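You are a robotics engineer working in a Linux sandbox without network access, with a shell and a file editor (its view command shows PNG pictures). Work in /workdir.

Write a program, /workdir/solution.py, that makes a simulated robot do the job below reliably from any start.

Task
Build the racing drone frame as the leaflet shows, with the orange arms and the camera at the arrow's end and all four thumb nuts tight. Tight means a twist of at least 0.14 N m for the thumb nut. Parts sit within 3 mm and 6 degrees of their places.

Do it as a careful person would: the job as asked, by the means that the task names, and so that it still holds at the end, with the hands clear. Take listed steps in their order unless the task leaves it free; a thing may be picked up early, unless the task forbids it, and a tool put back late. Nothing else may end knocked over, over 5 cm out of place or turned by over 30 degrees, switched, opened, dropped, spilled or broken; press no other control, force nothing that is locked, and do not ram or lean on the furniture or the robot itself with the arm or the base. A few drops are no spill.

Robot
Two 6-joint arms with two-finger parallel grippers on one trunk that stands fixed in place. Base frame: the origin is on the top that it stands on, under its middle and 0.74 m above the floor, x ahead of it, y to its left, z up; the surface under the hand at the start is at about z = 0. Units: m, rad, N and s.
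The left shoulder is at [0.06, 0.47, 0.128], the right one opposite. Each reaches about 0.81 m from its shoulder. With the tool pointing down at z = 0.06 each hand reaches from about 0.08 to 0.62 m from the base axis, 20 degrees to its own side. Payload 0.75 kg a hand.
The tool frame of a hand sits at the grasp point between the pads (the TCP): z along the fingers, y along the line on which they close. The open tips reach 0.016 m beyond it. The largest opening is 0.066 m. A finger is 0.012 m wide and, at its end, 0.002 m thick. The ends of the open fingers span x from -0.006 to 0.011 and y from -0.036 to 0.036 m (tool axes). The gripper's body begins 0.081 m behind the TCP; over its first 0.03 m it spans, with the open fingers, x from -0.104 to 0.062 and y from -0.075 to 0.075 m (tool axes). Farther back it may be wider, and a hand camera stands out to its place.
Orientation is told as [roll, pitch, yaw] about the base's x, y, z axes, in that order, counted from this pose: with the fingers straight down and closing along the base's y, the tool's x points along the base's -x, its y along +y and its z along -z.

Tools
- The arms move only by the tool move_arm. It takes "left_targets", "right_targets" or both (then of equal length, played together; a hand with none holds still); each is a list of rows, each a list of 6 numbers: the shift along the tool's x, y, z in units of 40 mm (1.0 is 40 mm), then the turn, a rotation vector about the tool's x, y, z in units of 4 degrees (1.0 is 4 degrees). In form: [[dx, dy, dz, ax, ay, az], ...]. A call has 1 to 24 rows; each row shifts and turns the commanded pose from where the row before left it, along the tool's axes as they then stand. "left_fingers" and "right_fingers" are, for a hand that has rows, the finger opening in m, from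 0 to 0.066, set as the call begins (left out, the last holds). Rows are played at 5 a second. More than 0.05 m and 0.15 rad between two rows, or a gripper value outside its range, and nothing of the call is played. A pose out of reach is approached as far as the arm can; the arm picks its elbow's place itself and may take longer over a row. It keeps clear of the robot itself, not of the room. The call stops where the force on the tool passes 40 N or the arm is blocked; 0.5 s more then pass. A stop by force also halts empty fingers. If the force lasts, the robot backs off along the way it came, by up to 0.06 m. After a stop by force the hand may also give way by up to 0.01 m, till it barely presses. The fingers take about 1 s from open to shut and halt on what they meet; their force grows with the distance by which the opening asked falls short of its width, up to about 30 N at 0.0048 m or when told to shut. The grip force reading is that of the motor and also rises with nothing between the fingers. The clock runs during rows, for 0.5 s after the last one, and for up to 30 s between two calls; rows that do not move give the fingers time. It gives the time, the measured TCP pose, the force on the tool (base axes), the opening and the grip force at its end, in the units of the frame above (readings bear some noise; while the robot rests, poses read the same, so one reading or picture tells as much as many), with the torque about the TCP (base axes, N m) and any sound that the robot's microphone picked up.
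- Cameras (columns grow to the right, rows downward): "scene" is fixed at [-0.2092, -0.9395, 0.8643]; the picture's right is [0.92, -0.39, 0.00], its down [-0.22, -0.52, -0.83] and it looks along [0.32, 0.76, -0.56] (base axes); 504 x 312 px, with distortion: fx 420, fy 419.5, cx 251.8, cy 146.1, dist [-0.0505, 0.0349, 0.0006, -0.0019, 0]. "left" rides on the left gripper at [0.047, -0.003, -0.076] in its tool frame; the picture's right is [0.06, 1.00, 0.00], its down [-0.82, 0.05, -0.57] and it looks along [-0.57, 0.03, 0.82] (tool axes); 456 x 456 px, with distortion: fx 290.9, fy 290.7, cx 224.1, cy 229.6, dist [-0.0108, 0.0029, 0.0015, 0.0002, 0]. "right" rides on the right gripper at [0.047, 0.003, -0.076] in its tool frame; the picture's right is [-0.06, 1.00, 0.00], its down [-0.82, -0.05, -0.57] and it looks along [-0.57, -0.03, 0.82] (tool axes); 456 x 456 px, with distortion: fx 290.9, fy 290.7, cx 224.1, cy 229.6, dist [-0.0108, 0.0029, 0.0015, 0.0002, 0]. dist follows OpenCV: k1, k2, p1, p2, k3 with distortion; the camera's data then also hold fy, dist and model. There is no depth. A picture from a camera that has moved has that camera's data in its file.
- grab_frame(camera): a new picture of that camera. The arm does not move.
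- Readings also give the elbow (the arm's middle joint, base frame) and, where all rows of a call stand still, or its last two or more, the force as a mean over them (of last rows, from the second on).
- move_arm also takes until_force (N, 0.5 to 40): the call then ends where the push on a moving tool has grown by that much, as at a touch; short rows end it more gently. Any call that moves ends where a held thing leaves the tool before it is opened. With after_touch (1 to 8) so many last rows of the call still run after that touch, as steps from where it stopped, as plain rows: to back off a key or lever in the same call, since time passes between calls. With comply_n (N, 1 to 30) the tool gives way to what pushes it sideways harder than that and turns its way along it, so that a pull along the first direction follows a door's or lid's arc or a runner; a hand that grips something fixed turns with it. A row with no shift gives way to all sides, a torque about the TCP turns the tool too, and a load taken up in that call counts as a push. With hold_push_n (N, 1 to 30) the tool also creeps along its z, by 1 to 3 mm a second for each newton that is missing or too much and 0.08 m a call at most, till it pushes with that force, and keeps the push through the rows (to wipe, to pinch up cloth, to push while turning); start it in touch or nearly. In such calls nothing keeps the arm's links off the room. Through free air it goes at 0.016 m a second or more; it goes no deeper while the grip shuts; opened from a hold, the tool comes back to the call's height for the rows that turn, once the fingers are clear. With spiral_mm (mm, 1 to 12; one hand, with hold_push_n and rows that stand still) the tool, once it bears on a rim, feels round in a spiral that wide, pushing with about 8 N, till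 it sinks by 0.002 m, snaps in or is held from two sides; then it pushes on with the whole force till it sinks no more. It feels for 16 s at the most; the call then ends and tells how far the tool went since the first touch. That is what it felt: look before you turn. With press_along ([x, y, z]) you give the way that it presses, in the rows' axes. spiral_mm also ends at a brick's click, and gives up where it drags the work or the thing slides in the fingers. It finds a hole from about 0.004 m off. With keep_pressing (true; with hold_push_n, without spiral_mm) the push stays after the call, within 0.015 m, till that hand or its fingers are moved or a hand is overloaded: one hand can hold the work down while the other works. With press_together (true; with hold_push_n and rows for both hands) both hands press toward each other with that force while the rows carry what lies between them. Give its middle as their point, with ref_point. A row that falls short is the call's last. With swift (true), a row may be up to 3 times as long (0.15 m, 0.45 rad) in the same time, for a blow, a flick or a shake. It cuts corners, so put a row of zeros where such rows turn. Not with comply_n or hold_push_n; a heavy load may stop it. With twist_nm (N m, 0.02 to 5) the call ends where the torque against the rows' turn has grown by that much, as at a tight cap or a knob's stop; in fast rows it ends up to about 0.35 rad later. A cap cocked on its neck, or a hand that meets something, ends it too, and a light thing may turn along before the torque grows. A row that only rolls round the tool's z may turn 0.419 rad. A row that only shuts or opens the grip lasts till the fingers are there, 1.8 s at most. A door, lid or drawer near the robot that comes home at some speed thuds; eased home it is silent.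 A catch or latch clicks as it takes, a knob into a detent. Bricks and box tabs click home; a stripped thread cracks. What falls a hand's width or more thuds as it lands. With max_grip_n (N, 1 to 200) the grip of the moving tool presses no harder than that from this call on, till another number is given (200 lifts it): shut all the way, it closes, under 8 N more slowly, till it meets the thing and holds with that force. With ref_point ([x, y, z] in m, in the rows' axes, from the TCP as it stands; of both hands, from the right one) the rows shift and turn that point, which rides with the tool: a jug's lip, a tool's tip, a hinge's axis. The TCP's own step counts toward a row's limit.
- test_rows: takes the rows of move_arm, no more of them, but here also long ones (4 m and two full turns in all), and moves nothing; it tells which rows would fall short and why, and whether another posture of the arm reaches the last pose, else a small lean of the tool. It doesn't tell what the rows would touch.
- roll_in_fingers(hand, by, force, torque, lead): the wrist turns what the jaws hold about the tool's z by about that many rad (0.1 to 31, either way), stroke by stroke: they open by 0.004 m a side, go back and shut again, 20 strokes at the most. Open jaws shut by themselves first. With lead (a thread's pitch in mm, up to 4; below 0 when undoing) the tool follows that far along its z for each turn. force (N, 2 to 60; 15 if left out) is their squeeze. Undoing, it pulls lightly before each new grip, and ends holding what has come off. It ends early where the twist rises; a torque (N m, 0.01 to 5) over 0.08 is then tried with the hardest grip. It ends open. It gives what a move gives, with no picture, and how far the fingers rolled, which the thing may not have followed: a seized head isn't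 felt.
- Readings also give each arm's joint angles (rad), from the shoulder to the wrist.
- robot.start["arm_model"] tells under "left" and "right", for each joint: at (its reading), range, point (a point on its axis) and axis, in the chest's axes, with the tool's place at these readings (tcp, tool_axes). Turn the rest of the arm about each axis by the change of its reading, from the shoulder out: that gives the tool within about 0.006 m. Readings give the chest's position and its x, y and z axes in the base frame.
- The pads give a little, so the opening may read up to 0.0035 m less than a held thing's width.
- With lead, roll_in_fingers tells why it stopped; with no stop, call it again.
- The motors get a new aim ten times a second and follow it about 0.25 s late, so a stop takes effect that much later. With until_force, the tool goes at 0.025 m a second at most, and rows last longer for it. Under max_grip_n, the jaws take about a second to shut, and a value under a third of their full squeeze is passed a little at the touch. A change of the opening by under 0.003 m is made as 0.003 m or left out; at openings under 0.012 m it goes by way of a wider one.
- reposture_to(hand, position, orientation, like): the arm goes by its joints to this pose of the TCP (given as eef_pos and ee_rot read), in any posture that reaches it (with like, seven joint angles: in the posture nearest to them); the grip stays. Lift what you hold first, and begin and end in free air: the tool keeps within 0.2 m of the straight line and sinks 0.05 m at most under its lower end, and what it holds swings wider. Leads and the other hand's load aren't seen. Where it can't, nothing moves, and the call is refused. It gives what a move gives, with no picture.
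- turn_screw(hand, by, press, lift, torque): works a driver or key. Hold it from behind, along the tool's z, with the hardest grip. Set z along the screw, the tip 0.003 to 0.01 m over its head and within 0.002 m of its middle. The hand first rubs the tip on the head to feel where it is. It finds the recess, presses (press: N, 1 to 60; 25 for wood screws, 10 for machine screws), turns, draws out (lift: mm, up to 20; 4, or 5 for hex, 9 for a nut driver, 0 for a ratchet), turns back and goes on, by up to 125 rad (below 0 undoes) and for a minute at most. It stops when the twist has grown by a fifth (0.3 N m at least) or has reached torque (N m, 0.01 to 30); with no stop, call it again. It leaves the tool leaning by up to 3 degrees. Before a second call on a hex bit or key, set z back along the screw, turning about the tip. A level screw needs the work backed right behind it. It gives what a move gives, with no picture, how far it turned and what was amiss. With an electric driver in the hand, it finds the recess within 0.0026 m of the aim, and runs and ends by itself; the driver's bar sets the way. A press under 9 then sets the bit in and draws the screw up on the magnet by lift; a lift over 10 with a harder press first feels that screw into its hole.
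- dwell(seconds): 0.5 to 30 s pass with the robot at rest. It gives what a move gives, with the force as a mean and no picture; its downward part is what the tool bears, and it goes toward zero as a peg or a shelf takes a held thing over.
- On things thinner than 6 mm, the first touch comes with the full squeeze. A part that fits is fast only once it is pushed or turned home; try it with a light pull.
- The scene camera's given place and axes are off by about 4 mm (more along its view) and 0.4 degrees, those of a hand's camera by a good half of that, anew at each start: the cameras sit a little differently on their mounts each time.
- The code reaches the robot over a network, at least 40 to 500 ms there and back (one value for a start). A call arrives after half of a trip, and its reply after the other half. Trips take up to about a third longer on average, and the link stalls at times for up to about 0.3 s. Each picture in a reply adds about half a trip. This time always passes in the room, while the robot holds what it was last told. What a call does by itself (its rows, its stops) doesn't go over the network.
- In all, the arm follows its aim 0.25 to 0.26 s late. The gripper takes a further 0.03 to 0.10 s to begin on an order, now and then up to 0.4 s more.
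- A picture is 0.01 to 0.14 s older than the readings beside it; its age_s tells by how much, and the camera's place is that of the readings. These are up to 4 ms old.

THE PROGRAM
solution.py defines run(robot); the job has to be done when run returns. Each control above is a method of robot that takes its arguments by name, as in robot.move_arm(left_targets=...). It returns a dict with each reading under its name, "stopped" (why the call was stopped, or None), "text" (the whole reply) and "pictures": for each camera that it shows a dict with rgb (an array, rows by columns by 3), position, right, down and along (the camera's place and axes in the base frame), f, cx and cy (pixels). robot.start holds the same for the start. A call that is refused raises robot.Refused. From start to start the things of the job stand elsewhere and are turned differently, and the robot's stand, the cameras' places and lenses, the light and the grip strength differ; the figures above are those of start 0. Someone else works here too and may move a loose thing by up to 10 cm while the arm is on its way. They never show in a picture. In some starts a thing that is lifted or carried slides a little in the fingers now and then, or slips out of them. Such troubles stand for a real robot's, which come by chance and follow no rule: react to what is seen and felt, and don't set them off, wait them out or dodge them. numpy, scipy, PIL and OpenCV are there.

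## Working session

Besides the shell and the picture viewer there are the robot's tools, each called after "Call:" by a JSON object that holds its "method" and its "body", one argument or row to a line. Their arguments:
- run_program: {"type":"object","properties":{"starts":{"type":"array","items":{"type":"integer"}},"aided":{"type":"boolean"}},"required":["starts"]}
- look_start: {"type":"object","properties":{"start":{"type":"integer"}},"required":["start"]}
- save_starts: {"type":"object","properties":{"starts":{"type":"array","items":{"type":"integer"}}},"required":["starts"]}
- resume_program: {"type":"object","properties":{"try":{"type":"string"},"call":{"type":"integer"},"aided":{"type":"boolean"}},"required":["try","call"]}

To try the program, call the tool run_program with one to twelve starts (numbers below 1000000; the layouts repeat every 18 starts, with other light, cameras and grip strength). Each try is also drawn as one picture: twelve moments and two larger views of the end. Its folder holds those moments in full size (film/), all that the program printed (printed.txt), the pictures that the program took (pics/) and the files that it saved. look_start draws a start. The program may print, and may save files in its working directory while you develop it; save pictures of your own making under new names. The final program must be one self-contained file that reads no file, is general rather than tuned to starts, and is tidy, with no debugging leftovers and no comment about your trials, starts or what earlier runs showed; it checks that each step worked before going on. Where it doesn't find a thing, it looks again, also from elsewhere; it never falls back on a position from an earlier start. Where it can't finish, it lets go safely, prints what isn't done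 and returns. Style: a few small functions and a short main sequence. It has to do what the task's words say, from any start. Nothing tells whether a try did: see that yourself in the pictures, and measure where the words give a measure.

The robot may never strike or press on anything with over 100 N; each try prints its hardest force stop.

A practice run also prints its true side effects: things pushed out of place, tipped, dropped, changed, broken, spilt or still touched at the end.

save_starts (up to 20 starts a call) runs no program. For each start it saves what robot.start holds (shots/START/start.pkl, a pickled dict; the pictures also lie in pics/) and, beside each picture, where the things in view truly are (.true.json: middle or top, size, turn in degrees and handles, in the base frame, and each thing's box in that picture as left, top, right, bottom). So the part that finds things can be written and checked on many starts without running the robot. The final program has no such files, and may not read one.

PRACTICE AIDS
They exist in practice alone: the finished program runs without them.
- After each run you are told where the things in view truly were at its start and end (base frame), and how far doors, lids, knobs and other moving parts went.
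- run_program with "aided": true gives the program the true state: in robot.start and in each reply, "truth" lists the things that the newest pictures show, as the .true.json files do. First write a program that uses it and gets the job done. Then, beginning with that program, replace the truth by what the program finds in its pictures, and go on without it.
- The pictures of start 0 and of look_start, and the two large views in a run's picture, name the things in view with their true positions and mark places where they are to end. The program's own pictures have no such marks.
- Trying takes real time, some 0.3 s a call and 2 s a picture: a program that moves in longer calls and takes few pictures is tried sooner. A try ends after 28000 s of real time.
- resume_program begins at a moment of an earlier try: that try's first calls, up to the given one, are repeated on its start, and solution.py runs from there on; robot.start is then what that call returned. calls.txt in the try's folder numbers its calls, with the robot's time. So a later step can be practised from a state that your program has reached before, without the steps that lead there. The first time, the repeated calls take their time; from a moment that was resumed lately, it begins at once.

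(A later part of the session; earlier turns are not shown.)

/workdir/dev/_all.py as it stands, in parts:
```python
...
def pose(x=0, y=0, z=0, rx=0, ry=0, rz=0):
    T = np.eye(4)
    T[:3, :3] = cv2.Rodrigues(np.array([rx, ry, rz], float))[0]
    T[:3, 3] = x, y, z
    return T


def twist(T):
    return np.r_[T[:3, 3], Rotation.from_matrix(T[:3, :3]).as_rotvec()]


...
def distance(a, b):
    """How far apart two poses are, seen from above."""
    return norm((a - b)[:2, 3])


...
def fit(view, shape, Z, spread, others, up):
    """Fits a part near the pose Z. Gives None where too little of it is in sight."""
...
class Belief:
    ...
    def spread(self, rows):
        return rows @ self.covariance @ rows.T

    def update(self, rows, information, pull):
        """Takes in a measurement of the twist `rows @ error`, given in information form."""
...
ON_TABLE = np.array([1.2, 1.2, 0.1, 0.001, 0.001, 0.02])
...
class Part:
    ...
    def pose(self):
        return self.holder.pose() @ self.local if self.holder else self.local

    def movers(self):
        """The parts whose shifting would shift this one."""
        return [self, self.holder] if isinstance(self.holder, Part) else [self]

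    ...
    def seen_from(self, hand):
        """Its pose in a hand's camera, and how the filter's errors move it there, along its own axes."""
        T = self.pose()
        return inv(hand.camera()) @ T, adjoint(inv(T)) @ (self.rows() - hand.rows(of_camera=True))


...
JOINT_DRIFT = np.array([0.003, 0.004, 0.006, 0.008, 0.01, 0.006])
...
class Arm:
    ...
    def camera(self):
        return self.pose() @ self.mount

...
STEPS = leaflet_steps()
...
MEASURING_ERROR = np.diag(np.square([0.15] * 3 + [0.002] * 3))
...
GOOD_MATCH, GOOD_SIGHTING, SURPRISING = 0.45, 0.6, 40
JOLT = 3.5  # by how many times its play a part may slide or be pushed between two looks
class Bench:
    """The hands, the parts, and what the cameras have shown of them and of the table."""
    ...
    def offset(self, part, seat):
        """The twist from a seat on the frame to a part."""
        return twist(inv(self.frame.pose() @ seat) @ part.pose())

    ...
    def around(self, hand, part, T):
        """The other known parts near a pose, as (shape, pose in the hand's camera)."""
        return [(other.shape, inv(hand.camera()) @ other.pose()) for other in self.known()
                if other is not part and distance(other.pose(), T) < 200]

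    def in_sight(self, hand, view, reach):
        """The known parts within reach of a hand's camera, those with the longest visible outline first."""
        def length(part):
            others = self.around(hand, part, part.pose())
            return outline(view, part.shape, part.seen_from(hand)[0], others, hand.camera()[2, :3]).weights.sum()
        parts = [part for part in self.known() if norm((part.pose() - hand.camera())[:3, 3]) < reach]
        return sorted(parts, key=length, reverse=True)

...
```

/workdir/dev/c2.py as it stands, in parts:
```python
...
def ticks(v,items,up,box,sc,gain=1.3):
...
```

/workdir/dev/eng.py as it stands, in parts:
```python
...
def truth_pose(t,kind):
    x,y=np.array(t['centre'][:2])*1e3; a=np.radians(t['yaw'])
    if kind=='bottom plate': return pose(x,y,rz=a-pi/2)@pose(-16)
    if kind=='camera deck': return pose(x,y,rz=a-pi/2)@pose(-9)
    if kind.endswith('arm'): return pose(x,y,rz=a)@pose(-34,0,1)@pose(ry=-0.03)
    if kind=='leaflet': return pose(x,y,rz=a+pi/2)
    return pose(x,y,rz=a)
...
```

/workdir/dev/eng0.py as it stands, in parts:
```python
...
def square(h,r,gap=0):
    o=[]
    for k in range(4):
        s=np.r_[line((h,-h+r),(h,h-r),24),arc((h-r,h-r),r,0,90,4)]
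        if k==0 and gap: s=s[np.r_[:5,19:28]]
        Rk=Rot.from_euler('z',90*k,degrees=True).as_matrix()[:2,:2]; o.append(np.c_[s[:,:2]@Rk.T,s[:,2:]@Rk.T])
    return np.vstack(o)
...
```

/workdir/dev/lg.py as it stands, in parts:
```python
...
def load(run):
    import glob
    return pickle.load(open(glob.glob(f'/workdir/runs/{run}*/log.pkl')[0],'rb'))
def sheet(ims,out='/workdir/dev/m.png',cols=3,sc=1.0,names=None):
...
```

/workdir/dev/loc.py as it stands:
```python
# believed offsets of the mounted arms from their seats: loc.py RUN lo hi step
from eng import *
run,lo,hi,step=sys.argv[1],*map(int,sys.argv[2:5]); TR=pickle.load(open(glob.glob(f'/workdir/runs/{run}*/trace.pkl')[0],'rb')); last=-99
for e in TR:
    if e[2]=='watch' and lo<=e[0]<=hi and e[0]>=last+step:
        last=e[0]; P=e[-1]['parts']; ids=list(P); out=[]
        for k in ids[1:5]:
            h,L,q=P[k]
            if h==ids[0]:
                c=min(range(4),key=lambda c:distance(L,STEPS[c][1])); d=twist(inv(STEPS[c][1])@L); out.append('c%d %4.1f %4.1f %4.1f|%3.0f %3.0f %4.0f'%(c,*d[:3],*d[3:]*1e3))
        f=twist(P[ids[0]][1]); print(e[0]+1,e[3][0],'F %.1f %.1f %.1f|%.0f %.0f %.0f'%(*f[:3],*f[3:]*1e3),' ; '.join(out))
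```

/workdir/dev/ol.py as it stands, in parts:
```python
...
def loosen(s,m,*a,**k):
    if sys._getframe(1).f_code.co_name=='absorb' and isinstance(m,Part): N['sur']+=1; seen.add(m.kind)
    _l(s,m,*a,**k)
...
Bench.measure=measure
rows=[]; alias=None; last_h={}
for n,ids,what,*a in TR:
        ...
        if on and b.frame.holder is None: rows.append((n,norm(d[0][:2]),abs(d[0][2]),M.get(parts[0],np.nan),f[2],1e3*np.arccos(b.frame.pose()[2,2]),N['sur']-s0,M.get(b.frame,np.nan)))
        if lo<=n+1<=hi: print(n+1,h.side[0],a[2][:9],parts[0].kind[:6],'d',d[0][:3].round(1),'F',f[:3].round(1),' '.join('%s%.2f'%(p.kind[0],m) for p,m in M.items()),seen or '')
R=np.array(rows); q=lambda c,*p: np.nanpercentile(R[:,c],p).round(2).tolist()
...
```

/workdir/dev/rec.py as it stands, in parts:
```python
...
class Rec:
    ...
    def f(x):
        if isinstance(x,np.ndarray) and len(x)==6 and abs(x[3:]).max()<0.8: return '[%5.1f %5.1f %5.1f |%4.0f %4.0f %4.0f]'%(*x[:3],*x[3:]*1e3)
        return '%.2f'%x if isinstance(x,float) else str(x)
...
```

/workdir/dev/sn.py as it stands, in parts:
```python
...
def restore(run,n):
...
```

```bash
cd /workdir/dev; export OMP_NUM_THREADS=1 OPENBLAS_NUM_THREADS=1; python loc.py 026_start133 100 950 25 | cut -c1-190; python sn.py 026_start133 353+,355+,548+,948+
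```

```text
104 l F 199.1 2.0 0.1|0 -1 -1 
129 l F 199.0 1.6 0.2|2 -3 -11 c0  0.1 -0.3  0.2| -5  -6   -5
155 l F 199.5 0.8 0.3|2 -2 3 c0  0.1 -0.3  0.2| -6  -5   -5 ; c1  0.0  0.0  0.0|  0   0    0
184 l F 199.5 0.2 0.3|2 -3 5 c0  0.1 -0.3  0.2| -5  -5   -5 ; c1  0.1  0.3  0.1| -5  -7    1 ; c2  0.0  0.0  0.0|  0   0    0
209 l F 199.9 1.1 0.4|3 -3 -3 c0  0.3 -0.3  0.2|  1  -6  -24 ; c1  0.1  0.3  0.1| -5  -7    1 ; c3  0.0 -0.0  0.0|  0   0    0 ; c2  0.1  0.0  0.2| -5  -6    4
234 l F 199.3 0.7 0.4|2 -4 -6 c0  0.4 -0.2  0.1|  0  -7  -18 ; c1  0.5  0.5 -0.0| -6  -8   15 ; c3  0.1 -0.1  0.0|  0  -2   -2 ; c2  0.0  0.0  0.2| -5  -6    4
263 l F 199.5 0.5 0.4|2 -4 -6 c0  0.6  0.1  0.1|  4 -14  -14 ; c1  0.3  0.5  0.0| -4  -7    7 ; c3  0.8 -0.4  0.4|  1  -7    3 ; c2  0.0 -0.0  0.2| -5  -5    5
291 r F 199.8 -0.1 0.3|1 -3 -8 c0  0.7  0.3  0.1|  4 -14   -8 ; c1  0.3  0.5  0.1| -3 -12   14 ; c3  0.9 -0.4  0.5|  2  -9    2 ; c2  0.3 -0.4  0.3| -3  -9   10
317 r F 200.3 0.5 0.2|1 -4 -11 c0  0.6  0.3  0.0|  3 -15   -4 ; c1  0.2  0.5  0.3| -3 -14   16 ; c3  0.9 -0.3  0.5|  2 -11    5 ; c2  0.3 -0.4  0.3| -4  -9   12
344 r F 200.1 0.5 0.1|2 -4 -10 c0  0.6  0.3  0.0|  3 -15   -5 ; c1  0.1  0.4  0.3| -4 -14   12 ; c3  0.9 -0.3  0.5|  1 -11    1 ; c2  0.6 -0.5  0.1| -4 -11    8
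369 r F 200.7 -0.3 -0.4|-8 -8 -3 c0  0.2  0.4 -0.2|  7 -16  -17 ; c1 -0.1  0.6  0.9|  1  -8    9 ; c3  0.9 -0.3  0.5|  1 -10   -0 ; c2  0.6 -0.5  0.1| -4 -12    8
395 l F 200.1 0.8 -0.5|-8 -7 -17 c0  0.2  0.4  0.0|  7 -16   -8 ; c1 -0.1  0.5  0.9|  1  -8   10 ; c3  1.1 -0.2  0.2|  2  -9   17 ; c2  0.8 -0.4  0.2| -3 -12   46
424 l F 199.4 0.9 -0.4|-7 -5 -22 c0  0.3  0.4  0.0|  8 -14   -3 ; c1 -0.1  0.6  0.9|  1  -8    7 ; c3 -0.2 -0.4  0.4|  2 -11   29 ; c2  0.8 -0.4  0.2| -3 -11   47
449 l F 199.9 1.2 -0.5|-7 -5 -21 c0  0.4  0.3  0.1|  7 -18   -9 ; c1 -0.1  0.5  1.0|  2  -8   21 ; c3  0.1 -0.2  0.5| -1 -10   31 ; c2  0.8 -0.4  0.2| -3 -11   47
479 l F 201.1 2.0 -0.5|-8 -4 -66 c0  0.3  0.3  0.1|  9 -18   48 ; c1 -0.1  0.5  1.0|  2  -8   21 ; c3  0.2 -0.1  0.7| -1 -12   66 ; c2  0.8 -0.4  0.2| -3 -11   47
506 r F 202.4 2.5 -1.3|-12 1 -79 c0  0.2  0.4  0.5|  7 -17   53 ; c1 -0.0  0.6  1.0|  1  -7   68 ; c3  0.1  0.0  0.8| -1 -11   64 ; c2  0.8 -0.3  0.2| -3 -11   73
533 r F 202.1 1.5 -2.1|-10 7 -69 c0  0.2  0.5  0.6|  6 -17   72 ; c1 -0.1  0.5  1.2|  2  -6   53 ; c3  0.1  0.0  0.8| -1 -11   62 ; c2  0.9 -0.1  0.2| -5  -8   71
562 r F 199.9 -2.1 -4.9|-21 16 -101 c0 -0.0  0.4  0.7|  6 -18   58 ; c1 -0.2  0.5  2.5| 23  14   45 ; c3  0.1  0.0  0.8| -1 -11   60 ; c2  0.9 -0.0 -0.3| -4  -4   74
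587 r F 205.1 1.3 -3.4|-10 5 -95 c0 -0.1  0.4  0.7|  6 -19   57 ; c1 -0.1  0.7  3.0|  8   7   59 ; c3  0.1  0.0  0.8| -1 -11   60 ; c2  0.9 -0.2 -0.1| -8   0   71
613 r F 204.7 0.9 -3.5|-8 3 -93 c0 -0.1  0.4  0.7|  5 -19   57 ; c1 -0.4  0.4  2.7|  0   4   57 ; c3  0.2  0.2  0.8| -2  -5   55 ; c2  0.8  0.1 -0.0| -4   5   61
643 r F 204.9 0.9 -3.4|-6 3 -114 c0 -0.1  0.4  0.7|  5 -19   57 ; c1 -0.4  0.3  2.8| -1   4   58 ; c3  0.2  0.3  0.8| -2  -6   55 ; c2  1.1  0.3  0.0| -3   3   57
668 r F 203.7 1.2 -3.5|-7 1 -123 c0 -0.1  0.4  0.7|  5 -19   57 ; c1 -0.3  0.2  2.7| -2   3   58 ; c3  0.2  0.3  0.8| -2  -6   55 ; c2  1.5  0.4 -0.0| -2   5   63
700 r F 205.0 2.0 -3.1|-21 -8 -131 c0 -0.1  0.4  0.6|  5 -18   52 ; c1 -0.4  0.2  2.7| -1   3   58 ; c3  0.4  0.4  0.2|  0 -10   52 ; c2  1.6  0.4 -0.1| -3   7   59
730 r F 202.9 2.8 -2.8|-21 -5 -127 c0 -0.1  0.4  0.6|  5 -18   50 ; c1 -0.4  0.2  2.7| -0   3   59 ; c3  0.8  0.8 -0.1| -1 -20   53 ; c2  1.6  0.3 -0.6| -3  14   57
755 l F 197.9 1.8 -1.4|-8 1 -16 c0 -0.2  0.5  1.2|  8 -14   64 ; c1 -0.5  0.5  2.0| -3   6   73 ; c3  0.7  0.8  0.2| -1 -20   64 ; c2  1.7  0.4 -0.5| -3  13   54
781 r F 195.2 5.3 -5.4|3 1 -7 c0 -0.1 -0.6  1.5| 13  -1  -49 ; c1 -0.2  0.7  3.2|  0  12    9 ; c3  0.6  0.8  0.4| -1 -18   58 ; c2  1.5  0.2 -0.2| -3  13  -22
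806 r F 194.9 1.0 -4.3|-13 8 -10 c0 -0.1 -0.5  1.0| 11   2  -39 ; c1  0.1  0.6  4.1|  1   9   -0 ; c3  0.3  0.6  1.4| -0  -7   11 ; c2  1.2  0.4  0.1| -1   1   60
838 l F 195.7 1.9 -3.4|-5 1 -14 c0 -0.5 -0.6  1.5|  4   0  -25 ; c1 -0.3  0.7  3.9|  1   9   37 ; c3  0.3  0.5  1.3| -1  -7    1 ; c2  1.2  0.4  0.1| -2  -0   67
863 l F 196.2 2.3 -3.4|-10 3 -27 c0 -0.5 -0.3  1.9|  8  -7  -28 ; c1 -0.4  0.8  3.9|  1   9   45 ; c3  0.4  0.4  1.3| -3  -8    7 ; c2  1.2  0.3  0.1| -2   1   68
888 r F 197.3 0.8 -4.2|-7 -10 -59 c0 -0.5 -0.3  1.8|  9  -1  -37 ; c1 -0.9  1.9  4.6|  7   9   30 ; c3  0.2  0.4  1.3| -2  -8  -20 ; c2  0.3  0.4  1.7|  2   4   40
921 r F 198.6 4.0 -3.2|2 -12 -86 c0 -0.4 -0.5  1.6|  8   4  -27 ; c1 -0.9  1.9  4.7|  6   8   33 ; c3 -0.1  0.4  1.2| -2  -7  -12 ; c2  0.3  0.3  2.4|  4   3   16
948 r F 200.5 4.3 -2.7|7 -14 -87 c0 -0.5 -0.5  1.4|  6   7  -25 ; c1 -0.8  1.8  4.6|  1  11   32 ; c3 -0.0  0.4  1.2| -2  -7  -10 ; c2  0.6  0.4  2.7|  4   1    9
the thumb nut is not where it should be
```

View /workdir/dev/m.png

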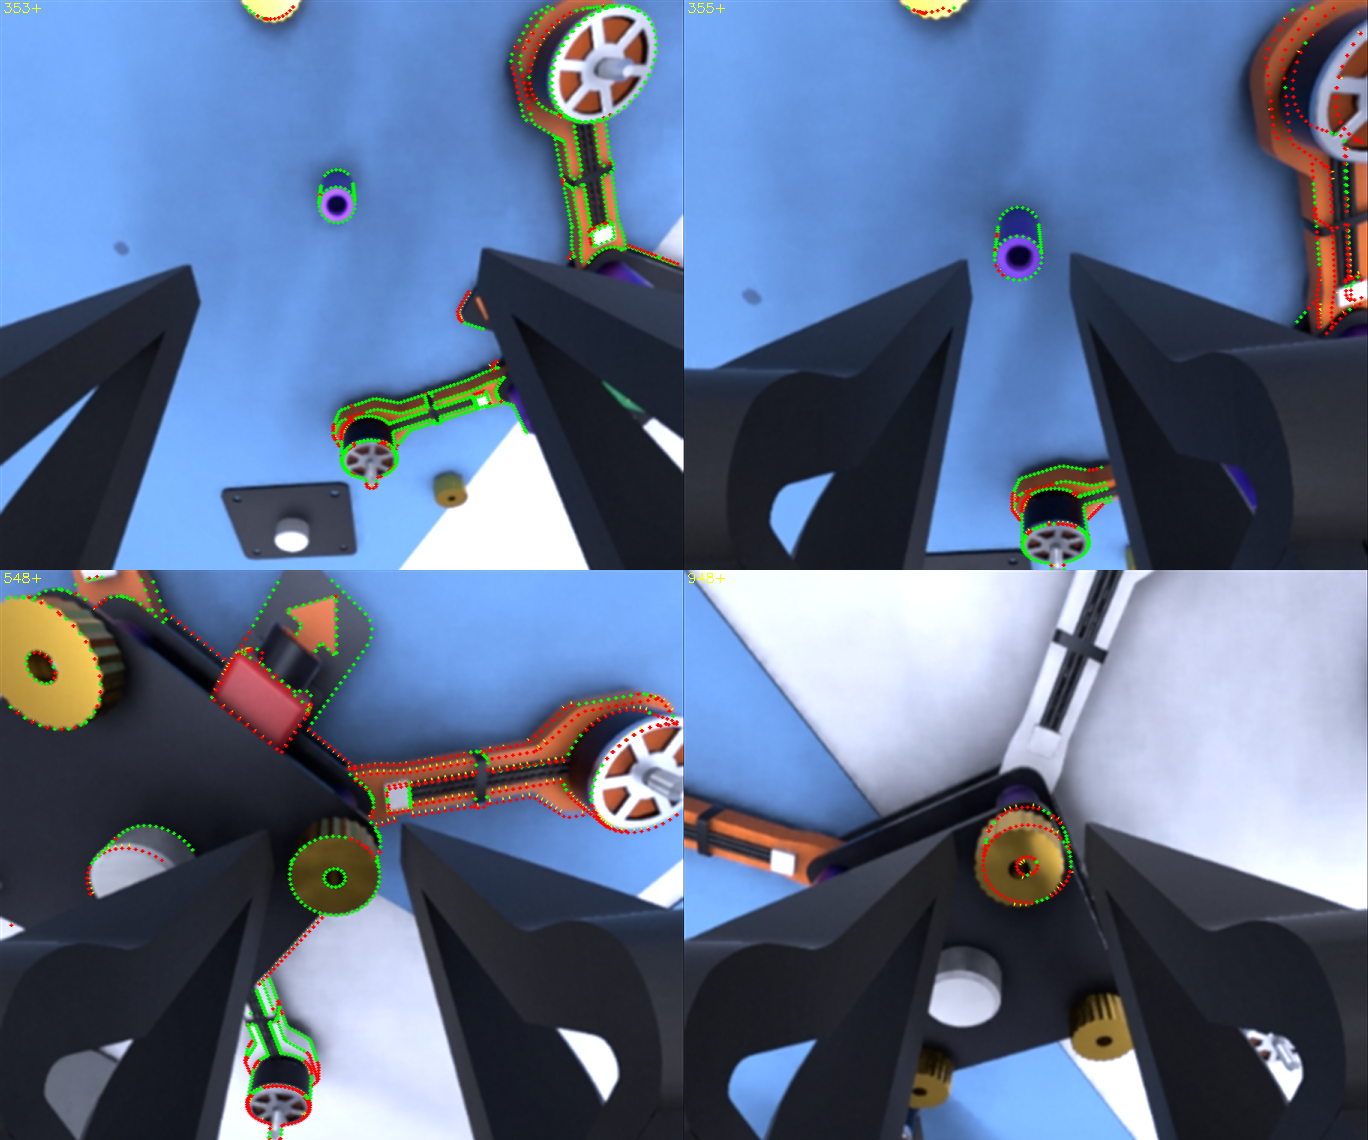

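```bash
cd /workdir/dev; export OMP_NUM_THREADS=1 OPENBLAS_NUM_THREADS=1; cat > ck.py <<'EOF'
from sn import *
run=sys.argv[1]
st,L=load(run)
for s in ('left','right'): p=st['pictures'][s]; print(s,[p[k] for k in ('f','fy','cx','cy','dist')])
ims=[];names=[]
for n in sys.argv[2].split(','):
    b,h,parts,v,m=restore(run,int(n)); print('pic',m,h.side,L[m-1][2]['pictures'][h.side].get('age_s'))
    for p in b.fitted:
        c=min(range(len(STEPS)),key=lambda c:norm((p.local-STEPS[c][1])[:3,3])+99*(STEPS[c][0]!=p.kind)); d=twist(inv(STEPS[c][1])@p.local)
        p.local=STEPS[c][1]@(pose(y=9*d[5],rz=d[5]) if p.kind.endswith('arm') else pose(z=d[2]))
    up=h.camera()[2,:3]; items=[]
    for p in b.in_sight(h,v,260):
        Z=p.seen_from(h)[0]; f=fit(v,p.shape,Z,np.diag(np.square([2,2,3,.01,.01,.02])),b.around(h,p,p.pose()),up)
        if f:
            R=p.local[:3,:3] if p.holder is b.frame else np.eye(3); d=twist(inv(Z)@f.pose); items.append((p.shape,f.pose))
            sd=np.sqrt(np.diag(inv(f.information+1e-4*np.eye(6))))
            print('  %-12s %.2f'%(p.kind,f.match),(R@d[:3]).round(1),(R@d[3:]*1e3).round(),'sd',sd[:3].round(1),(sd[3:]*1e3).round())
    ims.append(ticks(v,items,up,(0,0,456,380),1.5)); names.append(n)
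sheet(ims,cols=2,names=names)
EOF
python ck.py 026_start133 353,355,548,948
```

```text
left [290.9, 290.7, 224.1, 229.6, array([-0.011,  0.003,  0.002,  0.   ,  0.   ])]
right [290.9, 290.7, 224.1, 229.6, array([-0.011,  0.003,  0.002,  0.   ,  0.   ])]
pic 353 right 0.047
  orange arm   0.85 [-0.9  0.7  2.4] [  7. -21.  13.] sd [0.1 0.1 0.3] [3. 3. 2.]
  orange arm   0.86 [-2.8  0.9  0.3] [ 7.  3. -3.] sd [0.1 0.5 0.5] [8. 8. 7.]
  bottom plate 0.87 [-3.3  0.8 -0.6] [-10.  -6.  -6.] sd [0.9 0.5 1.3] [ 8. 21.  9.]
  spacer       0.99 [-0.1  0.7  0.9] [ 2. 11.  0.] sd [1.3 0.2 4.5] [ 10.  12. 320.]
pic 355 right 0.026
  orange arm   0.69 [2.3 0.8 3.6] [-2. -8.  1.] sd [0.1 0.1 0.2] [3. 2. 1.]
  orange arm   0.75 [-0.5  1.9 -1.4] [16. 13. 22.] sd [0.4 1.2 0.9] [ 9.  7. 12.]
  spacer       1.00 [-0.4 -0.5  0.5] [ 4. 12.  0.] sd [0.9 0.1 2.2] [  6.   9. 232.]
pic 548 right 0.039
  orange arm   0.89 [1.5 2.9 5.8] [42. -4.  6.] sd [0.1 0.1 0.3] [2. 4. 1.]
  bottom plate 0.70 [0.7 1.2 0.3] [-1. -4.  2.] sd [0.  0.1 0.2] [2. 2. 1.]
  white arm    0.67 [-2.5 -0.7 -0.9] [12. -7. -6.] sd [0.9 0.5 1.1] [ 6. 12.  5.]
  thumb nut    0.93 [1.2 0.1 1.9] [ 2.  1. 37.] sd [0.2 0.5 0.6] [17. 13. 38.]
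  thumb nut    0.86 [1.1 1.4 2.2] [16.  5. 48.] sd [0.3 0.7 1. ] [18. 21. 57.]
  orange arm   0.89 [0.9 0.9 1.4] [ 10. -10.  33.] sd [0.8 1.  2.9] [20. 59. 31.]
pic 948 right 0.031
  white arm    0.91 [-1.3 -0.9  3.6] [ -8. -10. -10.] sd [0.2 0.1 0.7] [ 8. 24.  4.]
  bottom plate 0.84 [-0.7  0.2 -0.8] [ 6. -4. -8.] sd [0.1 0.2 0.3] [2. 3. 2.]
  orange arm   0.93 [-1.9 -1.2  1.4] [-15.   7. -23.] sd [0.9 1.5 2.2] [10. 24. 15.]
  thumb nut    0.46 [-2.7 -3.1 -1.2] [ -0.   2. -18.] sd [0.7 0.5 1.6] [33. 25. 76.]
  thumb nut    0.91 [-0.4 -0.2 -0.4] [-2.  1.  8.] sd [1.8 2.7 2.5] [ 23.  23. 134.]
  thumb nut    0.92 [-0.2 -0.4 -0.6] [-1. -2.  2.] sd [7.3 1.4 4.7] [ 35.  28. 186.]
```

View /workdir/dev/m.png

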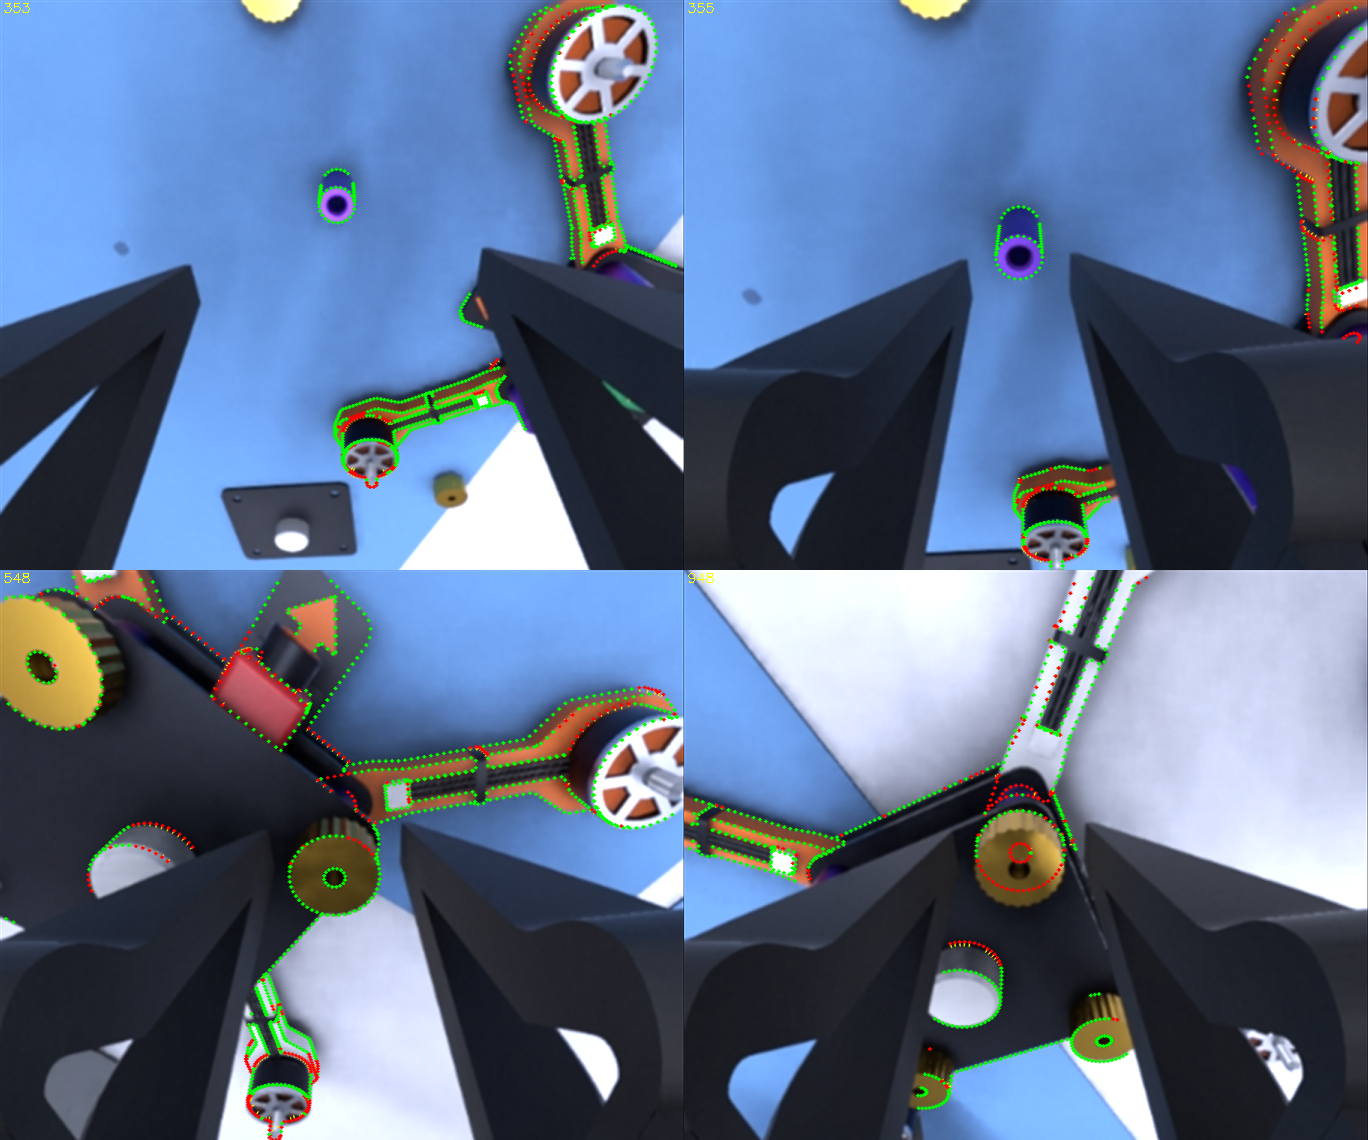

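```bash
cd /workdir/dev; export OMP_NUM_THREADS=1 OPENBLAS_NUM_THREADS=1
cat > var_c.py <<'EOF'
ON_BOLT=np.array([0,0,0,0,0,0.03]); ON_TABLE=np.array([1.2,1.2,0,0,0,0.02]); PUT_DOWN=np.array([2.4,2.4,0.2,0.002,0.002,0.04])
NUT_TURN=lambda d:(0,0,d/3,0,0,0)
ARM_ERR=np.diag(np.square([0.5,0.5,2,0.03,0.02,0.006])); FRAME_ERR=MEASURING_ERROR
def absorb(self, hand, part, found):
    Z, rows = part.seen_from(hand)
    E=ARM_ERR if part.kind.endswith('arm') and part in self.fitted else FRAME_ERR if part is self.frame else MEASURING_ERROR
    soften = inv(np.eye(6) + found.information @ E)
    information = soften @ found.information
    pull = soften @ found.pull + information @ twist(inv(Z) @ found.pose)
    for mover in part.movers()+[hand]:
        scatter = information + information @ self.belief.spread(rows) @ information + 1e-6 * np.eye(6)
        if pull @ inv(scatter) @ pull > SURPRISING and part.quality:
            self.belief.loosen(mover, np.r_[np.zeros(6),JOINT_DRIFT,np.zeros(6)] if mover is hand else JOLT * mover.play)
    self.belief.update(rows, information, pull)
Bench.absorb=absorb
EOF
(cat var_c.py; echo "FRAME_ERR=np.diag(np.square([0.2,0.2,0.4,0.006,0.006,0.003]))") > var_d.py
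python ol.py 026_start133 c 300 950 > /tmp/o1 2>&1 & python ol.py 026_start133 d 300 950 > /tmp/o2 2>&1; wait; tail -qn1 /tmp/o1 /tmp/o2
python ol.py 026_start138 '' > /tmp/o3 2>&1 & python ol.py 026_start138 d 1 2000 > /tmp/o4 2>&1; wait; tail -qn1 /tmp/o3 /tmp/o4; grep "{" /tmp/o2 | cut -c1-150
```

```text
026_start133 c n 160 xy [0.75, 1.94, 3.88] z [0.79, 2.14, 3.08] match [0.52, 0.72, 0.85] fm [0.52, 0.71, 0.83] Fz [-0.2, 0.06, 0.36] tilt [4.04, 4.69] sur 8
026_start133 d n 160 xy [0.73, 1.69, 3.4] z [0.71, 2.02, 3.3] match [0.53, 0.72, 0.85] fm [0.54, 0.71, 0.84] Fz [-0.16, 0.1, 0.34] tilt [3.84, 4.37] sur 6
026_start138  n 179 xy [0.76, 2.7, 6.35] z [0.84, 2.3, 4.37] match [0.68, 0.74, 0.86] fm [0.59, 0.71, 0.84] Fz [-4.83, 0.01, 2.7] tilt [10.6, 33.68] sur 43
026_start138 d n 179 xy [0.71, 2.35, 3.86] z [0.6, 2.32, 3.26] match [0.68, 0.75, 0.86] fm [0.63, 0.73, 0.85] Fz [-0.02, 0.69, 0.75] tilt [2.12, 4.12] sur 3
613 r grip_nut thumb  d [ 0.4 -0.4 -0.9] F [204.4   2.4   0.1] w0.60 b0.84 t0.89 t0.91 {'thumb nut'}
629 r grip_nut thumb  d [ 0.2  0.2 -1. ] F [204.2   2.3   0.1] b0.85 w0.59 t0.97 t0.94 {'thumb nut'}
636 r grip_nut thumb  d [ 0.4  0.  -0.4] F [204.    2.4   0.1] b0.86 w0.61 t0.97 t0.94 {'thumb nut'}
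730 r grip_nut thumb  d [ 0.1  0.1 -0.4] F [201.4   7.8   0. ] w0.66 b0.80 t0.81 t0.77 {'thumb nut'}
```

```bash
cd /workdir/dev; export OMP_NUM_THREADS=1 OPENBLAS_NUM_THREADS=1
cat > var_e.py <<'EOF'
ON_BOLT=np.array([0,0,0,0,0,0.03]); ON_TABLE=np.array([1.2,1.2,0,0,0,0.02]); PUT_DOWN=np.array([2.4,2.4,0.2,0.002,0.002,0.04])
NUT_TURN=lambda d:(0,0,d/3,0,0,0)
ARM_ERR=np.diag(np.square([0.3,0.3,1.5,0.03,0.02,0.006])); FRAME_ERR=np.diag(np.square([0.18,0.18,0.4,0.006,0.006,0.003]))
def absorb(self, hand, part, found):
    Z, rows = part.seen_from(hand)
    E=ARM_ERR if part in self.fitted else FRAME_ERR
    soften = inv(np.eye(6) + found.information @ E)
    information = soften @ found.information
    pull = soften @ found.pull + information @ twist(inv(Z) @ found.pose)
    for mover in part.movers()+[hand]:
        scatter = information + information @ self.belief.spread(rows) @ information + 1e-6 * np.eye(6)
        if pull @ inv(scatter) @ pull > SURPRISING and part.quality:
            self.belief.loosen(mover, np.r_[np.zeros(6),JOINT_DRIFT,np.zeros(6)] if mover is hand else JOLT * mover.play)
    self.belief.update(rows, information, pull)
Bench.absorb=absorb
EOF
python ol.py 026_start133 e 1 950 > /tmp/o1 2>&1 & python ol.py 026_start138 e 1 2000 > /tmp/o2 2>&1; wait; tail -qn1 /tmp/o1 /tmp/o2; grep -h "{" /tmp/o1 /tmp/o2 | cut -c1-150; grep -n -B14 -A6 "does not go down" ../runs/026_start138/events.txt | cut -c1-140 | head -50
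```

```text
026_start133 e n 160 xy [0.69, 1.85, 3.46] z [0.67, 1.84, 3.35] match [0.6, 0.72, 0.84] fm [0.6, 0.69, 0.83] Fz [-0.15, 0.08, 0.3] tilt [3.43, 4.36] sur 9
026_start138 e n 179 xy [0.73, 2.41, 5.98] z [0.52, 2.23, 3.14] match [0.64, 0.74, 0.86] fm [0.62, 0.72, 0.85] Fz [-0.02, 0.63, 0.7] tilt [1.77, 3.99] sur 10
555 r grip_nut thumb  d [ 0.9 -0.6 -0.2] F [203.    2.9   0.1] o0.90 b0.64 w0.66 t0.87 t0.93 {'thumb nut'}
562 r grip_nut thumb  d [ 0.8 -0.5 -0.3] F [203.3   2.9   0.1] o0.90 b0.67 w0.65 t0.89 t0.89 {'thumb nut'}
692 r grip_nut thumb  d [ 0.2  0.5 -0.2] F [203.3   4.4   0. ] w0.73 b0.76 w0.66 t0.80 t0.93 {'thumb nut'}
753 l grip_moto orange d [-2.8 -0.  -0.3] F [197.1   1.6  -0.1] o0.90 b0.67 o0.86 t0.84 t0.94 t0.91 t0.98 w0.75 {'bottom plate'}
762 l straighte bottom d [-0.7 -0.3 -1.5] F [196.5   1.1  -0.1] o0.87 b0.66 o0.85 t0.86 t0.98 t0.83 t0.88 w0.83 {'bottom plate'}
767 r grip_moto orange d [-1.6  3.  -1.5] F [195.3   3.1  -0.1] o0.92 b0.74 o0.88 t0.88 t1.00 t0.96 t0.90 w0.79 {'bottom plate'}
769 r grip_moto orange d [-0.5  1.4  1.9] F [195.    4.   -0.1] o0.85 b0.80 o0.89 w0.54 t0.89 t0.89 t0.98 t0.89 w0.79 {'bottom plate'}
777 r straighte bottom d [ 0.  -0.9 -2.5] F [195.    4.9  -0.1] o0.92 b0.74 o0.86 t0.90 t0.97 t0.96 t0.87 w0.83 {'bottom plate'}
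781 r grip_moto orange d [-1.   1.2  1.2] F [194.7   5.7  -0.1] o0.86 b0.78 o0.89 t0.88 t0.87 t0.99 t0.92 w0.81 {'bottom plate'}
238 l thread_on bottom d [-1.1  1.  -1.4] F [216.9  17.4   0.2] w0.71 t0.78 b0.99 {'bottom plate'}
621 r grip_nut thumb  d [ 1.4  0.2 -0.1] F [218.2  17.5   0.7] b0.83 o0.67 t1.00 t0.95 {'thumb nut'}
780 r grip_nut thumb  d [-1.2  0.2  1.3] F [212.2  11.8   0.7] o0.90 b0.85 w0.96 o0.65 t0.94 w0.35 t0.98 {'bottom plate'}
937 r grip_moto orange d [-4.4  1.1 -2.6] F [208.1  17.7   0.6] o0.92 b0.75 w0.95 t0.99 t0.99 t0.98 t1.00 o0.83 {'bottom plate'}
939 r grip_moto orange d [0.1 0.3 1.1] F [207.   18.5   0.6] o0.83 b0.71 w0.99 w0.49 t0.98 t1.00 t1.00 o0.81 t0.93 {'bottom plate'}
945 r straighte bottom d [ 1.1 -0.9 -1.7] F [206.1  18.8   0.6] o0.88 b0.69 w0.97 o0.78 t0.98 t0.99 t1.00 t0.98 {'bottom plate'}
949 r grip_moto orange d [-0.9  0.1  1.1] F [205.2  19.    0.6] o0.87 b0.75 w0.98 w0.64 t1.00 t1.00 t0.98 t0.97 o0.76 {'bottom plate'}
955 r straighte bottom d [ 1.3 -0.6 -2.5] F [204.4  19.1   0.6] o0.90 b0.69 w0.97 t1.00 t1.00 t0.97 t0.96 o0.81 {'bottom plate'}
959 r grip_moto orange d [-0.9  1.   2.2] F [204.2  19.    0.6] o0.88 b0.73 w0.98 w0.54 t0.98 t1.00 t0.99 t0.93 o0.83 {'bottom plate'}
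966 r straighte bottom d [ 1.3 -1.  -2.6] F [203.6  19.4   0.6] o0.92 b0.69 w0.94 t1.00 t0.98 t0.98 t0.94 o0.76 {'bottom plate'}
128- 194      see l bottom plate#0 0.920 moved -0.4 -0.1 -0.2|-1 -0 -5
129- 199      see l white arm#4 0.770 moved 0.0 -0.0 0.0|-0 1 1
130- 199      see l bottom plate#0 0.871 moved 0.3 0.1 0.0|0 -1 8
131- 199      offset white arm#4 [-2.17  0.68  2.7   0.01  0.01 -0.01]
132- 201      see l white arm#4 0.749 moved 0.0 -0.0 0.0|-0 -0 0
133- 201      see l bottom plate#0 0.856 moved 0.3 -0.4 0.0|-0 -0 3
134- 206      see l white arm#4 0.758 moved 0.0 -0.0 0.1|-0 0 0
135- 206      see l bottom plate#0 0.969 moved 0.9 0.5 -0.3|0 -0 9
136- 206      offset white arm#4 [-1.66  0.24  2.34  0.    0.01  0.02]
137- 208      see l white arm#4 0.744 moved 0.0 -0.0 0.0|-0 -0 0
138- 208      see l bottom plate#0 0.889 moved 0.4 -0.5 -0.1|-1 -1 10
139- 213      see l white arm#4 0.765 moved 0.0 -0.0 0.1|-0 0 0
140- 213      see l bottom plate#0 0.880 moved 1.1 -0.0 -0.6|-0 -1 15
141- 213      offset white arm#4 [-2.29  0.24  2.46  0.01  0.01 -0.04]
142: 213 ! press_home the white arm does not go down to its seat
143: 213 ! mount the white arm does not go down to its seat
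144: 213 ! fit_part the white arm does not go down to its seat
145- 213 > free_hands 
146- 213 > put  left white arm#4 (345.0 25.0 1.0|0.01 -0.04 0.79)
147- 216      see l white arm#4 0.792 moved 0.0 -0.0 0.1|-0 0 0
148- 218 > let_go  left white arm#4 None (345.0 25.0 1.0|0.01 -0.04 0.79) [2.4  2.4  0.2  0.   0.   0.04]
149- 221      see l white arm#4 0.900 moved -0.9 -1.2 0.2|-1 -18 2
150- 223 > fit_part  white arm (-32.0 -32.0 4.0|-0.00 -0.00 -2.36)
```

```bash
cd /workdir/dev; export OMP_NUM_THREADS=1 OPENBLAS_NUM_THREADS=1
sed -e 's/0.3,0.3,1.5,0.03,0.02,0.006/0.5,0.5,2,0.03,0.02,0.006/' -e "s/E=ARM_ERR if part in self.fitted else/E=ARM_ERR if part in self.fitted and part.kind.endswith('arm') else/" var_e.py > var_f.py
python - <<'EOF'
s=open('ol.py').read()
s=s.replace("rows=[]; alias=None","SW=[]; rows=[]; alias=None")
s=s.replace("        if lo<=n+1<=hi:","""        if a[2] in('straighten','grip_motor'):
            arm=parts[-1]; T=L[n][2]['truth']; F=[truth_pose(t,'bottom plate') for t in T if t['name']=='bottom plate']; c=min(range(4),key=lambda c:distance(arm.local,STEPS[c][1]))
            if F:
                ts=min((twist(inv(F[0]@STEPS[c][1])@truth_pose(t,'white arm')) for t in T if t['name']=='motor arm'),key=lambda d:norm(d[:2]))
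                es=b.offset(arm,STEPS[c][1])[5]; SW.append((es,ts[5]))
                if a[2]=='straighten' and hi: print('   swing',n+1,c,'est %.0f true %.0f'%(es*1e3,ts[5]*1e3))
        if lo<=n+1<=hi:""")
s+="SW=np.array(SW)*1e3; print('   swing err rms %.1f max %.0f slope %.2f'%(np.sqrt(np.mean((SW[:,0]-SW[:,1])**2)),abs(SW[:,0]-SW[:,1]).max(),np.polyfit(SW[:,1],SW[:,0],1)[0]))\n"
open('ol.py','w').write(s)
EOF
python ol.py 026_start133 f 1 950 > /tmp/o1 2>&1 & python ol.py 026_start138 f 1 2000 > /tmp/o2 2>&1; wait
python ol.py 026_start133 '' 1 950 > /tmp/o3 2>&1 & python ol.py 026_start138 '' 1 2000 > /tmp/o4 2>&1; wait; tail -qn2 /tmp/o[1-4]; grep -h "{" /tmp/o1 /tmp/o2 | cut -c1-150; paste <(cat /tmp/o1 /tmp/o2 | grep "swing [0-9]") <(cat /tmp/o3 /tmp/o4| grep "swing [0-9]")
```

```text
026_start133 f n 160 xy [0.7, 1.65, 3.16] z [0.72, 2.09, 3.16] match [0.56, 0.72, 0.84] fm [0.56, 0.7, 0.84] Fz [-0.17, 0.08, 0.3] tilt [3.42, 3.92] sur 2
   swing err rms 7.2 max 13 slope 0.98
026_start138 f n 179 xy [0.7, 2.36, 3.75] z [0.54, 2.26, 3.06] match [0.69, 0.74, 0.86] fm [0.64, 0.72, 0.85] Fz [-0.02, 0.64, 0.71] tilt [1.62, 3.77] sur 2
   swing err rms 8.5 max 18 slope 1.01
026_start133  n 160 xy [0.73, 1.73, 3.62] z [0.69, 2.18, 4.25] match [0.53, 0.73, 0.85] fm [0.53, 0.66, 0.83] Fz [-6.05, -0.5, 0.43] tilt [7.64, 26.27] sur 38
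   swing err rms 10.0 max 23 slope 0.96
026_start138  n 179 xy [0.76, 2.7, 6.35] z [0.84, 2.3, 4.37] match [0.68, 0.74, 0.86] fm [0.59, 0.71, 0.84] Fz [-4.83, 0.01, 2.7] tilt [10.6, 33.68] sur 43
   swing err rms 9.9 max 25 slope 0.96
621 r grip_nut thumb  d [ 0.4  0.4 -0.7] F [204.3   1.8   0. ] b0.85 w0.57 t0.90 t1.00 {'thumb nut'}
730 r grip_nut thumb  d [ 0.2  0.2 -0.6] F [201.4   7.3   0. ] w0.66 b0.81 t0.84 t0.87 {'thumb nut'}
238 l thread_on bottom d [-1.2  0.9 -1.3] F [216.8  17.6   0.2] w0.71 t0.78 b0.99 {'bottom plate'}
937 r grip_moto orange d [-3.6  0.6 -2.8] F [208.4  18.4   0.6] o0.91 b0.76 w0.95 t0.99 t0.98 t0.98 t1.00 o0.84 {'bottom plate'}
   swing 762 0 est -16 true -17	   swing 762 0 est -8 true -17
   swing 777 1 est 10 true -0	   swing 777 1 est 23 true -0
   swing 788 1 est 10 true -0	   swing 788 1 est 18 true -0
   swing 800 3 est -2 true 0	   swing 800 3 est -5 true 0
   swing 877 2 est 43 true 35	   swing 877 2 est 40 true 35
   swing 888 2 est 32 true 35	   swing 888 2 est 30 true 35
   swing 898 2 est 15 true 17	   swing 898 2 est 15 true 17
   swing 849 2 est 36 true 35	   swing 849 2 est 36 true 35
   swing 859 2 est 26 true 35	   swing 859 2 est 27 true 35
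   swing 870 2 est 11 true 17	   swing 870 2 est 12 true 17
   swing 945 0 est 52 true 35	   swing 945 0 est 43 true 35
   swing 955 0 est 38 true 35	   swing 955 0 est 27 true 35
   swing 966 0 est 29 true 17	   swing 966 0 est 31 true 17
```

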